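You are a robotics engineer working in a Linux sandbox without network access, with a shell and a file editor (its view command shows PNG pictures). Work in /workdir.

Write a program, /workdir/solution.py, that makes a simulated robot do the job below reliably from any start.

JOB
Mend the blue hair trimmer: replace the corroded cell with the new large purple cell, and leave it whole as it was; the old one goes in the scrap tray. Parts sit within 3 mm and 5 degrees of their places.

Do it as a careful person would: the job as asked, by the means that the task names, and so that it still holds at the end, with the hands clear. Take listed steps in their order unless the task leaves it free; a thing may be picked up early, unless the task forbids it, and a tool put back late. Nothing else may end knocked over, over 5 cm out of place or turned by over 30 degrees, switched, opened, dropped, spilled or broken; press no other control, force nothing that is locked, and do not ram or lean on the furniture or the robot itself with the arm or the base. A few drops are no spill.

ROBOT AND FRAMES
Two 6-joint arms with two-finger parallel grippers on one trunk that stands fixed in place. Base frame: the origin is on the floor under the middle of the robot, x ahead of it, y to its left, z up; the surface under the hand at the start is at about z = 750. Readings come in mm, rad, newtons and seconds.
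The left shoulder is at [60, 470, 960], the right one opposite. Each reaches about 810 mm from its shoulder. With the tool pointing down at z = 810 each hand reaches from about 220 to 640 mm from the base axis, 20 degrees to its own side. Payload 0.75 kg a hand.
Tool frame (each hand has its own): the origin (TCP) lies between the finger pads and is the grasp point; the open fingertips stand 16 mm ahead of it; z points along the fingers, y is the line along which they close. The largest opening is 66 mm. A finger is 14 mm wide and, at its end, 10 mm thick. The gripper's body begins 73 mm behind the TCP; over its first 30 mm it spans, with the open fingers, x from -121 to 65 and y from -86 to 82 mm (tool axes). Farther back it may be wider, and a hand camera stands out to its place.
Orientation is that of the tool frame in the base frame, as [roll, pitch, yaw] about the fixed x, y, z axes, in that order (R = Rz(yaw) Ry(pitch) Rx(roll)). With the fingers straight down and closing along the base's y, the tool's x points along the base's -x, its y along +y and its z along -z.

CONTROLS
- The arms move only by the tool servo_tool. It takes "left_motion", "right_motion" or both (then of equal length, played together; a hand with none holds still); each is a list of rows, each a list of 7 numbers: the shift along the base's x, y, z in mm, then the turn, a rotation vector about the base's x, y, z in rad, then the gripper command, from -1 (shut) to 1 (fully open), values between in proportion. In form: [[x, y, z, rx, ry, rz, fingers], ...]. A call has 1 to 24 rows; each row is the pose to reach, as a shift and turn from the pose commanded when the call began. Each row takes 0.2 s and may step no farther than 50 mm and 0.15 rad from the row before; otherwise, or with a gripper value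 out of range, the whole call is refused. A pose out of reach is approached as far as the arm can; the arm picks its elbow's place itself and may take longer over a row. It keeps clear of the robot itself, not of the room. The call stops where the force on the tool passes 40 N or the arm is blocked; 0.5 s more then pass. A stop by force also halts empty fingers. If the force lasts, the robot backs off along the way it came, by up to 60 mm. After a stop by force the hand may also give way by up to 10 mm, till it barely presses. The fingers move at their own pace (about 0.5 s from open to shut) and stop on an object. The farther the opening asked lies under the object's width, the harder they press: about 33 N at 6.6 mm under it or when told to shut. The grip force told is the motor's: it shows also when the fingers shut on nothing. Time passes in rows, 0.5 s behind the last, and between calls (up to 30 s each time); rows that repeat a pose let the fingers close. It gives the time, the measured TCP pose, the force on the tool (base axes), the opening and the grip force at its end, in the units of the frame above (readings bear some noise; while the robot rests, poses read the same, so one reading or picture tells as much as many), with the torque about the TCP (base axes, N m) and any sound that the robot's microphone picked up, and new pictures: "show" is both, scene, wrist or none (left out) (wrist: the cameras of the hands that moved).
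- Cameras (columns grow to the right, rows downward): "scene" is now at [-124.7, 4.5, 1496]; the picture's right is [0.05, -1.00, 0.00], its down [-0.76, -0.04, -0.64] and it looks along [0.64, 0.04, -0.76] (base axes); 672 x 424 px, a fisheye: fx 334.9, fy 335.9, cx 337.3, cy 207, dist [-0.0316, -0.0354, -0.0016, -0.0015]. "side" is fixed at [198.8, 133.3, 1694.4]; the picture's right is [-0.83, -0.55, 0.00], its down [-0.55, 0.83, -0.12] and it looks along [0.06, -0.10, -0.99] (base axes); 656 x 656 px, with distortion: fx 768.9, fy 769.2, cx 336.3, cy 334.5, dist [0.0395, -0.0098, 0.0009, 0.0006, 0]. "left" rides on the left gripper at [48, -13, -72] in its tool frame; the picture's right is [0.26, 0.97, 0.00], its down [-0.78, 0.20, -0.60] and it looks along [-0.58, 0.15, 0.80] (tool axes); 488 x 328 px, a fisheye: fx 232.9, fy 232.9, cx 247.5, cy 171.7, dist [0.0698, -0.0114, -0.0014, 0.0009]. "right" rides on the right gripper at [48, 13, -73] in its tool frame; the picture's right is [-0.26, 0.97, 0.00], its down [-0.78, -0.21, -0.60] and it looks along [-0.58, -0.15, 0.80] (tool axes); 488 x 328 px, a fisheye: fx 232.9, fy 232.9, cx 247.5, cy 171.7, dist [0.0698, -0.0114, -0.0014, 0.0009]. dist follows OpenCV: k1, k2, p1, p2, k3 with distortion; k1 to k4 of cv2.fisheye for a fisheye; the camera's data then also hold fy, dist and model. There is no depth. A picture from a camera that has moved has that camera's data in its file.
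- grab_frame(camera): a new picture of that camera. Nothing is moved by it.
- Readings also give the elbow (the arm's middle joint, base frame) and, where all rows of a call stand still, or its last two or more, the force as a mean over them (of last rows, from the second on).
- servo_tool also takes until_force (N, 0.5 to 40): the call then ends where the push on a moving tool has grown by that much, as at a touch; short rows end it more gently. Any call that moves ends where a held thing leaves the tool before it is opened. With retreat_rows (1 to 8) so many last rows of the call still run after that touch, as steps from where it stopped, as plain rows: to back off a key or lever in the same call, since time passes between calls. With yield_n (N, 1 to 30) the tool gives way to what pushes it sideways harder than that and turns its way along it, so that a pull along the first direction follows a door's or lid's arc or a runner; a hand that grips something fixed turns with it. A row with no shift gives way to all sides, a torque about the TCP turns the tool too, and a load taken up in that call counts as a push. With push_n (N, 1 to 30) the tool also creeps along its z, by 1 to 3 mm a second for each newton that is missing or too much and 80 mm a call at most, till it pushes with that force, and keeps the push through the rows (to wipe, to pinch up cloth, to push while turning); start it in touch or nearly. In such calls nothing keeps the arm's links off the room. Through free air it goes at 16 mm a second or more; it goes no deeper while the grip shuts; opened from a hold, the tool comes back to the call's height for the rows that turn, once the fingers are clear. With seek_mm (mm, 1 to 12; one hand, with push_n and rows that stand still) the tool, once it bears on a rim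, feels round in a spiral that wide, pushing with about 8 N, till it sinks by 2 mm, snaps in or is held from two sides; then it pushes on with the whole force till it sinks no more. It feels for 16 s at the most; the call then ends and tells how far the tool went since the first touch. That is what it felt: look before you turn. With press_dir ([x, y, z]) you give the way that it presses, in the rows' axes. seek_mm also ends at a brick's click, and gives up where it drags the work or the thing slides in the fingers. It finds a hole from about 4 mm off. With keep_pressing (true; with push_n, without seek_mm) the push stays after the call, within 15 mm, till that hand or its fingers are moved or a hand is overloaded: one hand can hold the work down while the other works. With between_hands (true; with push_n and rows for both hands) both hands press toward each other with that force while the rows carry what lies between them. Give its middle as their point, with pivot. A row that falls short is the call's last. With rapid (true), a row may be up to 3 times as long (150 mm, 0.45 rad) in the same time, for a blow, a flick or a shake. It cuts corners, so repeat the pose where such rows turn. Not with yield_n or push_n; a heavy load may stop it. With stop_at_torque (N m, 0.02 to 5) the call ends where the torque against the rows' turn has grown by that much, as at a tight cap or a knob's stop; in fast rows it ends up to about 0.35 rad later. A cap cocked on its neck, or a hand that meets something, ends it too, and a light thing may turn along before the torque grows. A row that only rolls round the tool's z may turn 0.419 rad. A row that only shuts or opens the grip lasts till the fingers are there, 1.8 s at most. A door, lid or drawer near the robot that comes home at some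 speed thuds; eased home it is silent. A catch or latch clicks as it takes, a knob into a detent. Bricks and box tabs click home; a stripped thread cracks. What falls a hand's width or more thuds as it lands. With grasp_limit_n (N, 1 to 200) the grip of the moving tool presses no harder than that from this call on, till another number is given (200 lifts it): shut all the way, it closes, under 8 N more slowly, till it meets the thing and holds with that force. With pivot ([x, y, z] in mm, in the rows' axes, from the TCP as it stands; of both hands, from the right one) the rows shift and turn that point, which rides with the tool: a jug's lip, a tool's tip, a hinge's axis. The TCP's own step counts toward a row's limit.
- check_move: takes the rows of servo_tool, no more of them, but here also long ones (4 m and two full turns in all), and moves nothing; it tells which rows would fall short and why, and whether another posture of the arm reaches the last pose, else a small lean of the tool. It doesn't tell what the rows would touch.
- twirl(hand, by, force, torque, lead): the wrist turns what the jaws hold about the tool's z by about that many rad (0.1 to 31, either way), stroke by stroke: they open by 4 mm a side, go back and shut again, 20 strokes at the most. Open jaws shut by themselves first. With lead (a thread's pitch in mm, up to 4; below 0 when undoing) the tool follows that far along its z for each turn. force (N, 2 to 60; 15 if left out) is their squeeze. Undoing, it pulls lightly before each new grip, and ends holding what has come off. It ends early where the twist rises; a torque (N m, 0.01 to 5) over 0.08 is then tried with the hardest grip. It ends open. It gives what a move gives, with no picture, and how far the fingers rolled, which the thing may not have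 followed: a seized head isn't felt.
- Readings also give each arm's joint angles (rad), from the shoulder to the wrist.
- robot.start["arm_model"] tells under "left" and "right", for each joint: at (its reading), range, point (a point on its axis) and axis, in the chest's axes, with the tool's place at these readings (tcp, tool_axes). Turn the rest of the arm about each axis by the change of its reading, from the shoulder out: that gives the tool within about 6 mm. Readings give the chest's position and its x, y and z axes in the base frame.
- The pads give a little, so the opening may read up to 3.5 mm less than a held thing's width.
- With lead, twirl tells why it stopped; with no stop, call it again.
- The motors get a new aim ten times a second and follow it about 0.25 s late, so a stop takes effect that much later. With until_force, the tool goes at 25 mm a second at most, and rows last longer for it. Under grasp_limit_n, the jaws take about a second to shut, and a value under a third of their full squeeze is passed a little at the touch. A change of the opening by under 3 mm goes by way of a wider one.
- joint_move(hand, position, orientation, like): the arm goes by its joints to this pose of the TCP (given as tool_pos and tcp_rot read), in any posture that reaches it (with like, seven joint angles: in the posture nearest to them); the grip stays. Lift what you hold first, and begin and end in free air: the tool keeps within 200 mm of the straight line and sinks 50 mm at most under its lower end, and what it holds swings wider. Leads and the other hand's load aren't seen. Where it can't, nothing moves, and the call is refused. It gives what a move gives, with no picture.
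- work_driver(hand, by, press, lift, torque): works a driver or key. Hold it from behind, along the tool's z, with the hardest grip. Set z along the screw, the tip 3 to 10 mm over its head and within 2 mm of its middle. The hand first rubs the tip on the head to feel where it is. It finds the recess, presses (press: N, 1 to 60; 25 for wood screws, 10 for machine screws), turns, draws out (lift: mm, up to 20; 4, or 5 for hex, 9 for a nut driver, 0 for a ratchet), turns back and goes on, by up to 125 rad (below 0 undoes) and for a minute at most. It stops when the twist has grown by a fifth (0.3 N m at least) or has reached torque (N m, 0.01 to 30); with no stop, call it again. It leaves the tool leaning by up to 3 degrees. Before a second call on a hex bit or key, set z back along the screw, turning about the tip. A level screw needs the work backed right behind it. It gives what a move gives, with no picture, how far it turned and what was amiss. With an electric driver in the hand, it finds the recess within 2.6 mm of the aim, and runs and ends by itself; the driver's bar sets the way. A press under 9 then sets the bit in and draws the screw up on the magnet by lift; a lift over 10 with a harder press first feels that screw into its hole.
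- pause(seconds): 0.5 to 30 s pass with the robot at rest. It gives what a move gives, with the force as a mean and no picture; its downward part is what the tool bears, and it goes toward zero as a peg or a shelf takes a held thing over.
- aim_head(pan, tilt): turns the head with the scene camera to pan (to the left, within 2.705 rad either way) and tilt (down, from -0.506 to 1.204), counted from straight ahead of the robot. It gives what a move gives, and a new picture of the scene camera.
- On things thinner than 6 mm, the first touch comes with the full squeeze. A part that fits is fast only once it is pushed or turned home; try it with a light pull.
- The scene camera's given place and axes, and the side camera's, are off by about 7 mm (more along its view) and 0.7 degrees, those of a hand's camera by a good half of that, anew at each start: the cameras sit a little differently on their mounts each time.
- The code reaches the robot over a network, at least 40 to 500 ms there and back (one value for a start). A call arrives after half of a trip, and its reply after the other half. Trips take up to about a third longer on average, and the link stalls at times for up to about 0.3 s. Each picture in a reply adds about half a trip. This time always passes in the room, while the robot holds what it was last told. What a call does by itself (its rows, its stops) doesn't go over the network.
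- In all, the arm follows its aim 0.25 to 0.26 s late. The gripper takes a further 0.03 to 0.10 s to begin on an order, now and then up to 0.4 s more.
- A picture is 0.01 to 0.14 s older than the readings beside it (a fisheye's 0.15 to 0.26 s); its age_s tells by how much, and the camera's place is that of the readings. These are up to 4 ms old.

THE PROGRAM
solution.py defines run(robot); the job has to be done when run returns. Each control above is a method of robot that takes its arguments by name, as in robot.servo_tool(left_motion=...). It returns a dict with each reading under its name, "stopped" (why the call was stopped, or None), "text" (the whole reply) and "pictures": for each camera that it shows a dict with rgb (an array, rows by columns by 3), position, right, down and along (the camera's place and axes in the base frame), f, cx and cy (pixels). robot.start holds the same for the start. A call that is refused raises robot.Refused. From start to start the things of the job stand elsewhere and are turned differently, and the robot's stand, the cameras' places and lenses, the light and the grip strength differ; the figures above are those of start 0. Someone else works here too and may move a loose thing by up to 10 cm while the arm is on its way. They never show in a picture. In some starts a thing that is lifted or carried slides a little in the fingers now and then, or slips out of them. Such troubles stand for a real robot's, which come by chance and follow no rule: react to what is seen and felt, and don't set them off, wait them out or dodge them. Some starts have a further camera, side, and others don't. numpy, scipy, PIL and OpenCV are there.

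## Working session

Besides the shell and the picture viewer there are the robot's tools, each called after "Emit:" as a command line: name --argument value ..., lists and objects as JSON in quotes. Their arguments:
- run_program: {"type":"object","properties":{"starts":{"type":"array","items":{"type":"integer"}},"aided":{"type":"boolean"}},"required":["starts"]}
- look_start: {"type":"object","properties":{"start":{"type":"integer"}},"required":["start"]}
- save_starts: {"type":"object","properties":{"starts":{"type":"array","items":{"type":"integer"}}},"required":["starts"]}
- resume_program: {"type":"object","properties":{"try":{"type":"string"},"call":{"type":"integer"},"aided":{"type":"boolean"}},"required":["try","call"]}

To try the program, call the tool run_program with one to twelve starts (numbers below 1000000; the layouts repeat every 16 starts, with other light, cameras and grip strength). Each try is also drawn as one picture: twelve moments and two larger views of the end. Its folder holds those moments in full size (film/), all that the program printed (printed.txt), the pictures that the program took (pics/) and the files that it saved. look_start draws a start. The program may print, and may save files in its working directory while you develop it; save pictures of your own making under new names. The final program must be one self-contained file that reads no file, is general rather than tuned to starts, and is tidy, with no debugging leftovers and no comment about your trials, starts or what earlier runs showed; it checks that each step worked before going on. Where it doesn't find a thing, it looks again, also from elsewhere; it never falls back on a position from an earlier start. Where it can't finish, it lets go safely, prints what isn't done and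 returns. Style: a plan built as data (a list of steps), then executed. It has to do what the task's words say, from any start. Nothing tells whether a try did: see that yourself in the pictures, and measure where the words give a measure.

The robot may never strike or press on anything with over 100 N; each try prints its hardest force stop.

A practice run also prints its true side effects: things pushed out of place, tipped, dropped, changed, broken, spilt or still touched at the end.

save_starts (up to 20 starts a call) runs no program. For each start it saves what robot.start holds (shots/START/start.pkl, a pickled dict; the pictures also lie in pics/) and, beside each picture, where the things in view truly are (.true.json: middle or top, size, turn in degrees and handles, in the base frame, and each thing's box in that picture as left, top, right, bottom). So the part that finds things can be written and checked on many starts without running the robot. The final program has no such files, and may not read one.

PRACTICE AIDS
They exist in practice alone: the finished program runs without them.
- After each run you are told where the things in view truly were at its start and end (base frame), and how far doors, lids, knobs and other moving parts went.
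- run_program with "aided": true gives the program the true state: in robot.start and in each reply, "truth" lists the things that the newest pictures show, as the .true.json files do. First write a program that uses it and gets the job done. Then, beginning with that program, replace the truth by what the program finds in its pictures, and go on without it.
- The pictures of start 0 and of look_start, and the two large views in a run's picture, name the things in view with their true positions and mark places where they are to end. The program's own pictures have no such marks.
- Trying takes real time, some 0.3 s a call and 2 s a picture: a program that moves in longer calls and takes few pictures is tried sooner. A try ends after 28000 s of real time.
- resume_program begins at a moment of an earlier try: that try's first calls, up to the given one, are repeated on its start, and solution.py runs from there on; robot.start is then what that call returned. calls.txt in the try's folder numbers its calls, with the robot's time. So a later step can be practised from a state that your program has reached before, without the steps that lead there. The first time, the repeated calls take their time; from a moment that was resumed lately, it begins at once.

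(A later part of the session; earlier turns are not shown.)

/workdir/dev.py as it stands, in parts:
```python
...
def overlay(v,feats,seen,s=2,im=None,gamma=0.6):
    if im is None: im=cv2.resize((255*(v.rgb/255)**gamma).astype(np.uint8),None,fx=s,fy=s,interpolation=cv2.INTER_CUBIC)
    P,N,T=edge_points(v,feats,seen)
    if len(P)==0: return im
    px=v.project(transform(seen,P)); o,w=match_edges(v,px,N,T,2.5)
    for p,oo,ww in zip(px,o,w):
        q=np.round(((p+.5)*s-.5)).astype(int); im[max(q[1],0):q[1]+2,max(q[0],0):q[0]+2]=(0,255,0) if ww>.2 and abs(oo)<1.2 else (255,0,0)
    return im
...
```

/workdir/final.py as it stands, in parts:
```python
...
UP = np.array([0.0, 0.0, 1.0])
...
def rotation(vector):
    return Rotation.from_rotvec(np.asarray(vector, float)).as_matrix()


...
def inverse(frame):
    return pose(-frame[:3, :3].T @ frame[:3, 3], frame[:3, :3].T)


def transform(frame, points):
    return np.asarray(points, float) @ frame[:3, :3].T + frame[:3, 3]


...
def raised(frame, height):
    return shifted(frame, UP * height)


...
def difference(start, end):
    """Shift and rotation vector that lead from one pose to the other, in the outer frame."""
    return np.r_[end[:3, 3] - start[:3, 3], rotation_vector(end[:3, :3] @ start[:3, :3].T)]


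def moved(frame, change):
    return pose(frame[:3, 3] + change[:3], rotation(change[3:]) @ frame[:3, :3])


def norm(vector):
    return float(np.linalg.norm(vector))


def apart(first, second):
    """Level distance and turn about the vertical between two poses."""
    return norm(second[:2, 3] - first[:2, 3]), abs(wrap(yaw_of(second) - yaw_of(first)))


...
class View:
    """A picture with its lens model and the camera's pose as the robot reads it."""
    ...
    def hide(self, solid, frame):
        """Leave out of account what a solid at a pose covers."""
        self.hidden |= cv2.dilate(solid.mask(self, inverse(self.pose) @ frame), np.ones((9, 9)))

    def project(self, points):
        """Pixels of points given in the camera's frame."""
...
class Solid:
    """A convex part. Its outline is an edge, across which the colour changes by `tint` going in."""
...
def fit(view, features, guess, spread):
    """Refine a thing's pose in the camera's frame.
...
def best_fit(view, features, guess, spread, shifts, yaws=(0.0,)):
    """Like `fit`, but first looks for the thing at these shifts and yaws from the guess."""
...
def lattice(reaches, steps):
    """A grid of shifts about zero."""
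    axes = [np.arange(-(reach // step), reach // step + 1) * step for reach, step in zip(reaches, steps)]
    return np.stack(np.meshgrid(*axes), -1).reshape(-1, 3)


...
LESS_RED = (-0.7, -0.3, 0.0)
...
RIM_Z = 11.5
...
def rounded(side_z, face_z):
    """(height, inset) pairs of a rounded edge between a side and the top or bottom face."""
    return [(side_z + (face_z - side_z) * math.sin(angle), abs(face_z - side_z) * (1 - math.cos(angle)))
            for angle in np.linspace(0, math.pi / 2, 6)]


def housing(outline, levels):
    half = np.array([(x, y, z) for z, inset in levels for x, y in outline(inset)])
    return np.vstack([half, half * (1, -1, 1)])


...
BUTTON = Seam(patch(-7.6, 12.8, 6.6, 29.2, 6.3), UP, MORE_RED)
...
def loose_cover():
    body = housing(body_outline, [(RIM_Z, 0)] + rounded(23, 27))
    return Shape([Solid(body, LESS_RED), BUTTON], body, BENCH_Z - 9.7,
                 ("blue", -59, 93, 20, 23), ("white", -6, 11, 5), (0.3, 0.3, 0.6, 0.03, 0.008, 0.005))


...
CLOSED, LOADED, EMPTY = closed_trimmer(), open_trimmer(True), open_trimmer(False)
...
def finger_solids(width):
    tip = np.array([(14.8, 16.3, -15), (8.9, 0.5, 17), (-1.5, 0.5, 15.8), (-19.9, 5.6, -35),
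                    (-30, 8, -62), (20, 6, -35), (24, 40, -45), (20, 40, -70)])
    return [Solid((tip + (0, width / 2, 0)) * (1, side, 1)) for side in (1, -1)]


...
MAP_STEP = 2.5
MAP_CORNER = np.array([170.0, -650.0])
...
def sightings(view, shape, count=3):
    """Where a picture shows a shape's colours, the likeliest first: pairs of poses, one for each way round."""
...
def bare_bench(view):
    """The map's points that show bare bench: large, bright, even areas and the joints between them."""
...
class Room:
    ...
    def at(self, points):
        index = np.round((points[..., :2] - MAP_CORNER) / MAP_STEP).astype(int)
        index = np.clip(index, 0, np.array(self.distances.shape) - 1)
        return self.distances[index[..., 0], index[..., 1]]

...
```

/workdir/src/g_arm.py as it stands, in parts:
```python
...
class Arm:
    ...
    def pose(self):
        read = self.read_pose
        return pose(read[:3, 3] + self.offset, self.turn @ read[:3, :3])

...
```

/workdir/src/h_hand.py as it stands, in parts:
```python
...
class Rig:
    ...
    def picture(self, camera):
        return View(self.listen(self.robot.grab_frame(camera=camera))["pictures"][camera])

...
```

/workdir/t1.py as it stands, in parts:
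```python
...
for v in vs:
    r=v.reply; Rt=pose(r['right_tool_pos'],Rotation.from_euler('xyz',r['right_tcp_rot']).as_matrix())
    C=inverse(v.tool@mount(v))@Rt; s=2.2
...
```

View /workdir/v/m.png

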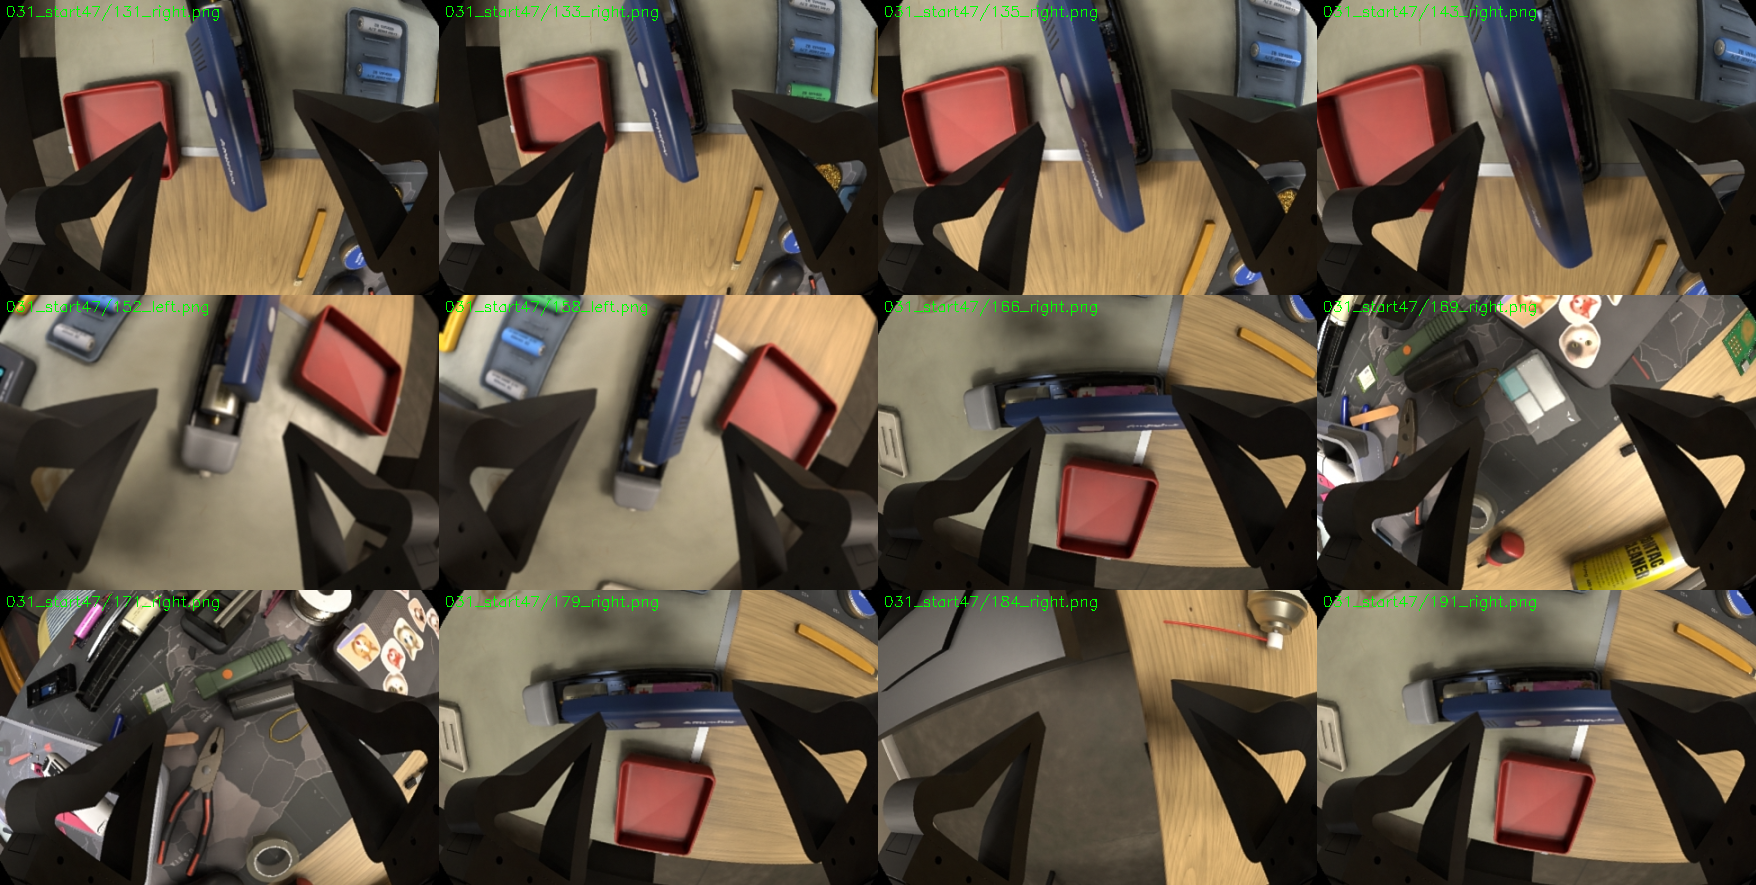

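```bash
cd /workdir && cat > t37.py <<'E'
from dev import *
import json,time
from scipy import optimize
def load_view(path,w=66):
    d=json.load(open(path[:-4]+'.json')); d['rgb']=cv2.imread(path)[...,::-1].copy(); v=View(d)
    s=pickle.load(open('shots/0/start.pkl','rb')); side='right' if 'right' in path else 'left'
    mount=inverse(pose(s[side+'_tool_pos'],Rotation.from_euler('xyz',s[side+'_tcp_rot']).as_matrix()))@View(s['pictures'][side]).pose
    for f in finger_solids(w): v.hide(f,v.pose@inverse(mount))
    return v
def note_view(run,n):
    s,log=pickle.load(open(f'runs/{run}/log.pkl','rb')); N=[x for x in pickle.load(open(f'runs/{run}/notes.pkl','rb')) if x['n']==n][0]
    v=View(log[n-1][2]['pictures'][N['hand']]); v.pose=N['vp']; v.hidden=np.unpackbits(N['hidden']).reshape(v.hidden.shape); return v
HULL=loose_cover().hull
def tumbled(views,shape,guess):
    middle=pose((HULL.min(0)+HULL.max(0))/2); hull=transform(inverse(middle),HULL[::2]); 
    blues=[(np.clip(np.log((v.rgb[...,2]+8)/(v.rgb[...,0]+8))/0.25-1,-1,1)*(v.hidden==0)).astype(np.float32) for v in views]
    def uncovered(change,start):
        frame,total=moved(start,change*(1,1,1,0.01,0.01,0.01)),0.0
        for view,blue in zip(views,blues):
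            pixels=view.project(transform(inverse(view.pose)@frame,hull))
            mask=cv2.fillConvexPoly(np.zeros(blue.shape,np.uint8),cv2.convexHull(np.int32(pixels+0.5)),1)
            total-=cv2.mean(blue,mask)[0]*cv2.countNonZero(mask)
        return total
    out=[]
    for yaw,roll in itertools.product((0,math.pi),np.radians(range(0,360,45))):
        start=raised(guess@middle,10)@pose(axes=rotation(UP*yaw)@rotation((roll,0,0)))
        r=optimize.minimize(uncovered,np.zeros(6),(start,),'Nelder-Mead',options=dict(initial_simplex=np.vstack([np.zeros(6),12*np.eye(6)]),xatol=0.5,fatol=20,maxfev=400))
        f=moved(start,r.x*(1,1,1,0.01,0.01,0.01))@inverse(middle)
        fits=[best_fit(v,shape.edges,inverse(v.pose)@f,(5,5,5,0.15,0.06,0.05),lattice((4,4,4),(2,2,2))) for v in views]
        out.append((r.fun,r.nfev,f,fits))
    return out
def rpy(f): return np.degrees(Rotation.from_matrix(f[:3,:3]).as_euler('xyz'))
def show(views,shape,guess,ims):
    t=time.time(); out=tumbled(views,shape,guess); print('time',time.time()-t)
    out.sort(key=lambda o:-sum(f.count for f in o[3]))
    for fun,n,f,fits in out[:6]: print(round(fun),n,transform(f,(17,0,19)),rpy(f),[(round(x.share,2),x.count,int(rpy(v.pose@x.seen)[0])) for x,v in zip(fits,views)])
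    print('best cover',round(min(o[0] for o in out)))
    for v,x in list(zip(views,out[0][3]))[:2]: ims.append(overlay(v,shape.edges,x.seen,1))
if __name__=='__main__':
    ims=[]
    body=housing(body_outline, [(RIM_Z, 0)] + rounded(23, 27))
    shape=loose_cover()._replace(edges=[Solid(body,(-0.9,0,0.75)),BUTTON])
    V=[load_view(f'runs/031_start47/pics/{n}_right.png') for n in (131,133,135)]
    show(V,shape,sightings(V[0],shape)[0][0],ims)
    V=[note_view('030_start8',n) for n in (148,151)]
    show(V,shape,sightings(V[0],shape)[0][0],ims)
    V=[note_view('030_start8',n) for n in (308,315)]
    show(V,shape,sightings(V[0],shape)[0][0],ims)
    cv2.imwrite('v/m.png',np.vstack([np.hstack(ims[:3]),np.hstack(ims[3:6])])[...,::-1])
E
python t37.py
```

```text
time 8.624961614608765
-11696 161 [426.1 -20.  784.8] [-90.3   0.5 -80.2] [(np.float64(0.61), 76, -89), (np.float64(0.7), 87, -79), (np.float64(0.77), 105, -90)]
-11787 171 [426.2 -23.2 779.4] [ 92.6  -1.1 -80.3] [(np.float64(0.57), 71, 90), (np.float64(0.81), 87, 102), (np.float64(0.78), 108, 90)]
-11392 141 [425.  -21.  771.1] [-93.6  -1.7 100.2] [(np.float64(0.59), 74, -91), (np.float64(0.66), 71, -89), (np.float64(0.79), 108, -90)]
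-11923 177 [426.1 -23.6 780.3] [ 90.7 -10.8  98.3] [(np.float64(0.61), 76, 89), (np.float64(0.65), 69, 92), (np.float64(0.71), 97, 90)]
-10906 126 [414.7  -1.7 719.5] [-111.1   -3.6   99.1] [(np.float64(0.72), 76, -126), (np.float64(0.71), 58, -128), (np.float64(0.75), 74, -106)]
-11338 135 [413.5  -6.2 726.5] [-58.4 -20.5  97.8] [(np.float64(0.65), 78, -42), (np.float64(0.62), 62, -45), (np.float64(0.62), 65, -60)]
best cover -11923
time 4.937912940979004
-10255 142 [407.1 -96.9 759.7] [  43.1    2.6 -123. ] [(np.float64(0.98), 111, 40), (np.float64(0.96), 105, 38)]
-10283 151 [409.5 -95.3 763.3] [-132.9    0.6 -122.5] [(np.float64(0.98), 93, -139), (np.float64(0.98), 90, -138)]
-10131 110 [407.  -96.3 760.4] [-45.5  -8.1  56.4] [(np.float64(0.81), 90, -43), (np.float64(0.82), 89, -45)]
-8892 130 [ 408.  -101.1  755.8] [ 45.6 -17.5  56.9] [(np.float64(0.78), 85, 49), (np.float64(0.79), 84, 33)]
-9955 104 [407.1 -98.5 763.6] [132.5  -7.6  56.5] [(np.float64(0.87), 85, 136), (np.float64(0.9), 81, 136)]
-8948 102 [408.5 -99.4 754.6] [ -50.2   10.7 -123.9] [(np.float64(0.78), 85, -52), (np.float64(0.76), 81, -43)]
best cover -10283
time 5.46119499206543
-10737 96 [401.2 -86.2 765.7] [  -4.    -0.7 -134.5] [(np.float64(0.8), 108, -1), (np.float64(0.86), 107, 0)]
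-10818 110 [402.5 -85.3 766.9] [ 175.1   -0.5 -135.1] [(np.float64(0.92), 108, 176), (np.float64(1.0), 107, -179)]
-10967 114 [399.4 -87.  778.3] [-138.1   -1.7 -134.5] [(np.float64(0.84), 99, -158), (np.float64(0.9), 98, -147)]
-10024 182 [385.8 -99.1 778.5] [-47.3 -19.8  42.6] [(np.float64(0.73), 103, -40), (np.float64(0.74), 92, -44)]
-10658 132 [399.4 -85.4 775.9] [  43.    -4.6 -134.7] [(np.float64(0.67), 90, 34), (np.float64(0.78), 98, 31)]
-10428 95 [400.2 -84.1 771.4] [-41.8  -1.3  45.4] [(np.float64(0.66), 90, -31), (np.float64(0.73), 97, -35)]
best cover -10967
```

```bash
cd /workdir && cat > t38.py <<'E'
from t37 import *
ims=[]
for n in (131,135):
    v=load_view(f'runs/031_start47/pics/{n}_right.png'); r=np.log((v.rgb[...,2]+8)/(v.rgb[...,0]+8))
    ims.append(cv2.applyColorMap(np.uint8(np.clip((r+0.2)/1.2,0,1)*255),cv2.COLORMAP_JET)[:,100:400])
m=cv2.imread('v/m.png')
cv2.imwrite('v/m2.png',cv2.resize(np.hstack(ims+[m[:328,100:400]]),None,fx=1.5,fy=1.5))
E
python t38.py
```

```text
(no output)
```

View /workdir/v/m2.png

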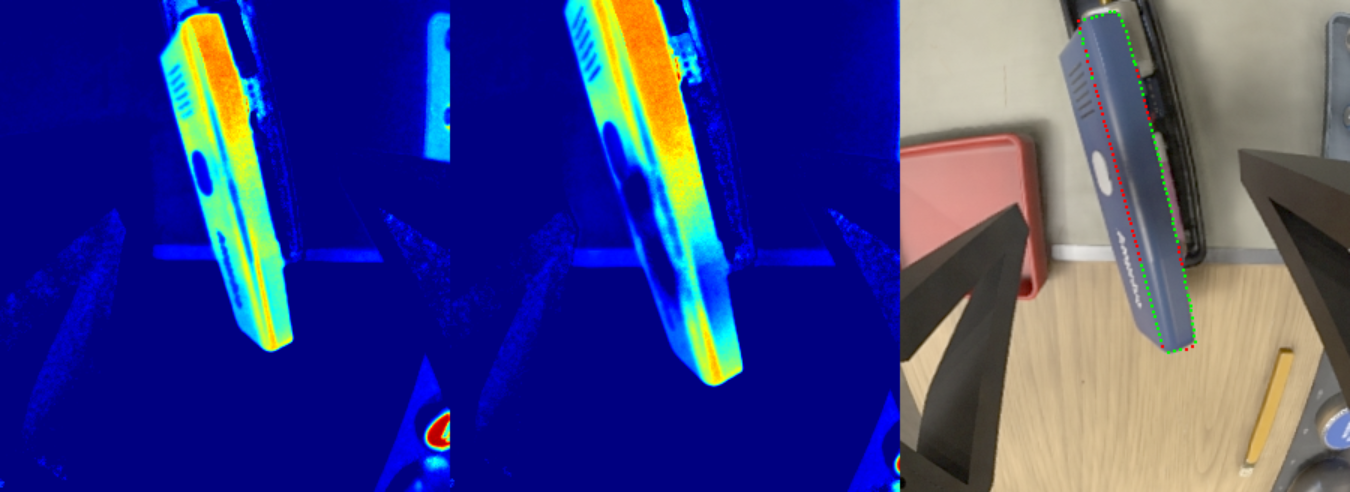

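```bash
cd /workdir && cat > t38.py <<'E'
from t37 import *
for d in sorted(glob.glob('runs/030_*')+glob.glob('runs/027_*')):
    run=d[5:]; N=[x for x in pickle.load(open(d+'/notes.pkl','rb')) if x['name']=='cover' and not x['held'] and x['share']>0.9]
    if not N: continue
    x=N[-1] if len(N)<2 else N[1]; v=note_view(run,x['n']); r=np.log((v.rgb[...,2]+8)/(v.rgb[...,0]+8))
    m=cv2.erode(Solid(HULL).mask(v,x['seen']),np.ones((5,5)))>0; h=cv2.erode(v.hidden,np.ones((15,15)))>0
    print(run,x['hand'],'finger %.2f'%np.median(r[h]),'cover',np.round(100*np.percentile(r[m&(v.hidden==0)],[10,25,50,90])),'rest',np.round(100*np.percentile(r[~m&(v.hidden==0)],[10,50,75,90])))
v=load_view(f'runs/031_start47/pics/131_right.png'); r=np.log((v.rgb[...,2]+8)/(v.rgb[...,0]+8)); print(np.median(r[cv2.erode(v.hidden,np.ones((15,15)))>0]))
E
python t38.py
```

```text
027_start0 right finger -0.41 cover [-1. 15. 33. 56.] rest [-69. -52. -41. -15.]
027_start11 right finger -0.46 cover [ 2. 14. 33. 58.] rest [-65. -55. -43. -33.]
027_start13 right finger -0.30 cover [ 1. 12. 26. 50.] rest [-69. -26. -20.   8.]
027_start2 right finger -0.54 cover [-6.  7. 20. 44.] rest [-72. -60. -46. -35.]
027_start3 right finger -0.22 cover [12. 35. 44. 59.] rest [-65. -20. -15.  -8.]
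027_start4 right finger -0.21 cover [20. 40. 56. 68.] rest [-82. -41.  -7.   0.]
030_start1 right finger -0.42 cover [ 9. 29. 47. 70.] rest [-66. -45. -35. -16.]
030_start10 right finger -0.44 cover [ 8. 23. 36. 57.] rest [-72. -49. -40. -11.]
030_start12 right finger -0.42 cover [ 5. 17. 35. 58.] rest [-62. -46. -37. -11.]
030_start13 right finger -0.30 cover [ 3. 20. 32. 49.] rest [-67. -25. -16.  11.]
030_start14 right finger -0.54 cover [-7.  9. 27. 47.] rest [-83. -62. -51. -30.]
030_start15 right finger -0.39 cover [ 8. 24. 42. 63.] rest [-66. -52. -42.  -8.]
030_start5 right finger -0.55 cover [-9.  1. 24. 43.] rest [-72. -59. -52. -37.]
030_start6 right finger -0.36 cover [ 8. 24. 39. 63.] rest [-63. -50. -39. -30.]
030_start7 right finger -0.21 cover [ 3. 16. 37. 56.] rest [-59. -21. -16.  -6.]
030_start9 right finger -0.24 cover [11. 32. 43. 57.] rest [-61. -20. -14.   1.]
-0.26469257
```

```bash
cd /workdir && python - <<'E'
s=open('t37.py').read()
a=s.index("    blues=[");b=s.index("    def uncovered")
s=s[:a]+"""    blues=[]
    for v in views:
        ratio=np.log((v.rgb[...,2]+8)/(v.rgb[...,0]+8))
        blue=np.clip((ratio-np.median(ratio[v.hidden>0])-0.3)/0.15,-1,1)
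        blues.append(np.float32(cv2.morphologyEx(cv2.medianBlur(blue,3),cv2.MORPH_CLOSE,np.ones((13,13)))*(v.hidden==0)))
"""+s[b:]
s=s.replace("(round(x.share,2),","(int(100*x.share),").replace("out[:6]","out[:4]")
open('t37.py','w').write(s)
E
python t37.py
```

```text
time 11.128018617630005
-27135 180 [421.  -28.1 785.2] [ 60.9   9.1 -82.1] [(84, 122, 59), (86, 107, 58), (84, 135, 58)]
-26583 194 [420.5 -25.9 777.3] [-124.4    0.4  -80.3] [(88, 112, -121), (88, 96, -121), (88, 123, -122)]
-26844 173 [420.1 -25.4 782.3] [-60.9  -5.2  99. ] [(76, 110, -60), (79, 97, -58), (84, 117, -61)]
-26899 123 [420.9 -26.3 782.3] [121.   -7.5  97.9] [(78, 103, 118), (82, 89, 119), (81, 112, 121)]
best cover -27135
time 5.077197313308716
-17810 134 [406.9 -97.1 761.7] [  39.3    3.1 -122.9] [(98, 111, 40), (95, 104, 37)]
-17647 123 [407.9 -98.3 762.8] [-139.8    5.7 -123.4] [(97, 93, -140), (97, 91, -137)]
-17587 118 [407.  -97.1 762. ] [-39.1  -8.5  55.8] [(81, 91, -36), (82, 88, -45)]
-16800 113 [ 408.3 -100.8  760.5] [ -44.7    9.1 -123. ] [(76, 87, -54), (75, 87, -46)]
best cover -17810
time 6.307794094085693
-19850 111 [400.9 -86.7 772.1] [ 177.5   -2.4 -134.8] [(91, 108, 177), (100, 107, -178)]
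-19760 103 [398.8 -88.5 771.4] [  -3.8   -2.3 -134.7] [(79, 107, -1), (86, 107, 1)]
-19450 122 [396.1 -88.7 779.5] [  35.6   -1.3 -135.6] [(64, 92, 33), (77, 99, 31)]
-19750 120 [397.9 -89.1 781.1] [-141.3   -0.4 -135.4] [(73, 91, -147), (89, 98, -148)]
best cover -19850
```

```bash
cd /workdir && cat > t38.py <<'E'
from t37 import *
body=HULL; R={}
for d in sorted(glob.glob('runs/030_*')+glob.glob('runs/027_*')):
    run=d[5:]
    if run.endswith('t8'): continue
    s,log=pickle.load(open(f'runs/{run}/log.pkl','rb'))
    for x in pickle.load(open(d+'/notes.pkl','rb')):
        if x['name']!='cover': continue
        v=View(log[x['n']-1][2]['pictures'][x['hand']]); v.hidden=np.unpackbits(x['hidden']).reshape(v.hidden.shape)
        for tint in (LESS_RED,(-0.9,0,0.75),(-0.9,0,0.55)):
            r=fit(v,[Solid(body,tint),BUTTON],x['seen'],(10,2,6,0.03,0.15,0.03))
            e=difference(np.eye(4),inverse(x['seen'])@r.seen); R.setdefault((x['held'],tint),[]).append([100*r.share,*e[:3],*np.degrees(e[3:])])
np.set_printoptions(precision=2)
for k,v in sorted(R.items()): v=np.array(v); print(k,len(v),np.percentile(v[:,0],[0,10,50]),v[:,1:].mean(0),v[:,1:].std(0))
E
python t38.py
```

```text
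(False, (-0.9, 0, 0.55)) 65 [ 85.98  97.02 100.  ] [ 0.09 -0.01 -0.53  0.13 -0.18  0.03] [0.55 0.62 1.46 0.39 0.81 0.28]
(False, (-0.9, 0, 0.75)) 65 [ 85.19  95.88 100.  ] [ 0.1   0.03 -0.73  0.23 -0.21  0.03] [0.55 0.63 1.5  0.41 0.82 0.28]
(False, (-0.7, -0.3, 0.0)) 65 [79.69 96.14 99.44] [ 0.01  0.01 -0.01  0.04  0.01 -0.  ] [0.11 0.06 0.07 0.18 0.15 0.04]
(True, (-0.9, 0, 0.55)) 62 [86.59 91.34 96.49] [ 0.    0.03 -0.18  0.09  0.08 -0.04] [0.04 0.06 0.09 0.11 0.09 0.03]
(True, (-0.9, 0, 0.75)) 62 [86.52 91.86 96.67] [-0.02  0.11 -0.38  0.32  0.15 -0.13] [0.1  0.15 0.22 0.26 0.2  0.11]
(True, (-0.7, -0.3, 0.0)) 62 [86.11 90.94 95.89] [-0.  0.  0.  0.  0.  0.] [0.   0.02 0.01 0.06 0.01 0.01]
```

```bash
cd /workdir && sed -i 's/Solid(body,(-0.9,0,0.75))/Solid(body,(-0.9,0,0.55))/; s/-sum(f.count for f in o\[3\])/-sum(f.count*f.share for f in o[3])/; s/out\[:4\]/out[:2]/' t37.py && python t37.py && cat > t39.py <<'E'
from t37 import *
# distance of the gripper from the tall can in past runs; share of bare bench round the true things
pts=np.array([(65,0,-73),(-121,0,-80),(0,86,-73),(0,-86,-73),(0,40,10),(0,-40,10),(0,0,-150)])
for d in sorted(glob.glob('runs/030_*')+glob.glob('runs/027_*')):
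    s,log=pickle.load(open(d+'/log.pkl','rb')); can=None
    for r in [s]+[l[2] for l in log]:
        for t in r.get('truth') or []:
            if t['name']=='contact cleaner can' and 'centre' in t: can=np.array(t['centre'])
    best=(1e9,0)
    if can is not None:
      for i,(n,k,r) in enumerate(log):
        if 'right_tool_pos' in r:
            P=transform(pose(r['right_tool_pos'],Rotation.from_euler('xyz',r['right_tcp_rot']).as_matrix()),pts)
            dd=np.hypot(np.maximum(np.linalg.norm(P[:,:2]-can[:2],axis=1)-28,0),np.maximum(P[:,2]-968,0)).min(); best=min(best,(round(dd),i))
    job=pickle.load(open(d+'/ck_take_cover_off.pkl','rb')); v=View(log[[l[0] for l in log].index('grab_frame')][2]['pictures']['scene'])
    share=cv2.blur(np.float32(bare_bench(v)),(81,81)); at=lambda f: share[tuple(np.clip(np.round((f[:2,3]-MAP_CORNER)/MAP_STEP).astype(int),0,(219,519)))]
    print(d[5:],can,best,[int(100*at(t.pose)) for t in (job.trimmer,job.new_cell,job.tray)],'false',[(*map(int,f[:2,3]),int(100*at(f))) for sh in (CLOSED,LOADED) for f,_ in sightings(v,sh) if apart(f,job.trimmer.pose)[0]>60])
E
python t39.py
```

```text
time 13.950706005096436
-27135 180 [421.  -28.1 785.2] [ 60.9   9.1 -82.1] [(83, 120, 59), (81, 101, 60), (85, 136, 58)]
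-26583 194 [420.5 -25.9 777.3] [-124.4    0.4  -80.3] [(84, 107, -121), (87, 94, -121), (88, 123, -122)]
best cover -27135
time 8.037947177886963
-17810 134 [406.9 -97.1 761.7] [  39.3    3.1 -122.9] [(96, 109, 40), (96, 105, 38)]
-17647 123 [407.9 -98.3 762.8] [-139.8    5.7 -123.4] [(96, 92, -140), (97, 90, -137)]
best cover -17810
time 8.44021487236023
-19850 111 [400.9 -86.7 772.1] [ 177.5   -2.4 -134.8] [(95, 113, 177), (100, 107, -178)]
-19760 103 [398.8 -88.5 771.4] [  -3.8   -2.3 -134.7] [(83, 115, -3), (86, 108, 0)]
best cover -19850
027_start0 [ 584. -408.  853.] (116, 198) [67, 72, 55] false [(647, -105, 2), (716, 350, 1), (601, -478, 20), (195, -652, 40), (655, -636, 0)]
027_start11 [ 684. -408.  853.] (138, 207) [73, 80, 60] false [(734, -148, 10), (654, 82, 44), (195, -652, 0), (554, 178, 69)]
027_start13 [ 634. -558.  853.] (278, 57) [67, 47, 60] false [(687, -272, 2), (607, -70, 42), (488, -644, 30), (695, 457, 0), (695, -452, 0)]
027_start2 [ 684. -508.  853.] (149, 203) [74, 53, 62] false [(700, -233, 13), (700, 92, 55), (647, -9, 45)]
027_start3 [ 534. -508.  853.] (201, 1) [70, 39, 38] false [(587, -202, 5), (658, 239, 46), (195, -652, 37), (539, -573, 3)]
027_start4 [ 534. -508.  853.] (181, 60) [75, 36, 47] false [(564, -187, 2), (636, 246, 1), (524, -563, 3), (708, 349, 0)]
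030_start1 [ 634. -508.  853.] (106, 248) [65, 81, 61] false [(659, -207, 4), (656, 81, 36)]
030_start10 [ 584. -558.  853.] (134, 197) [70, 70, 62] false [(617, -262, 5), (696, 179, 71), (598, -651, 0), (270, 53, 68)]
030_start12 [ 634. -458.  853.] (111, 206) [75, 48, 63] false [(654, -145, 3), (584, 47, 44), (631, -503, 17), (293, 208, 48)]
030_start13 [ 634. -558.  853.] (253, 192) [67, 47, 60] false [(686, -274, 2), (607, -70, 42), (488, -644, 30), (195, -642, 11), (695, -452, 0)]
030_start14 [ 684. -558.  853.] (114, 62) [73, 75, 61] false [(700, -297, 6), (637, -70, 63), (516, -161, 71), (537, -51, 79)]
030_start15 [ 584. -458.  853.] (160, 252) [71, 50, 53] false [(632, -165, 5), (708, 274, 80)]
030_start5 [ 634. -558.  853.] (141, 201) [74, 72, 60] false [(650, -259, 3), (717, 188, 1)]
030_start6 [ 584. -408.  853.] (75, 263) [71, 70, 58] false [(612, -112, 3), (686, 326, 1), (561, -468, 24), (316, 429, 68)]
030_start7 [ 584. -458.  853.] (167, 95) [73, 71, 62] false [(619, -162, 3), (698, 286, 1), (606, -533, 9)]
030_start8 [ 684. -508.  853.] (118, 521) [69, 70, 57] false [(700, 80, 49), (704, -230, 8), (639, -11, 48), (719, -252, 7)]
030_start9 [ 634. -558.  853.] (273, 303) [71, 60, 62] false [(652, -269, 7), (598, -75, 60), (686, -445, 0)]
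```

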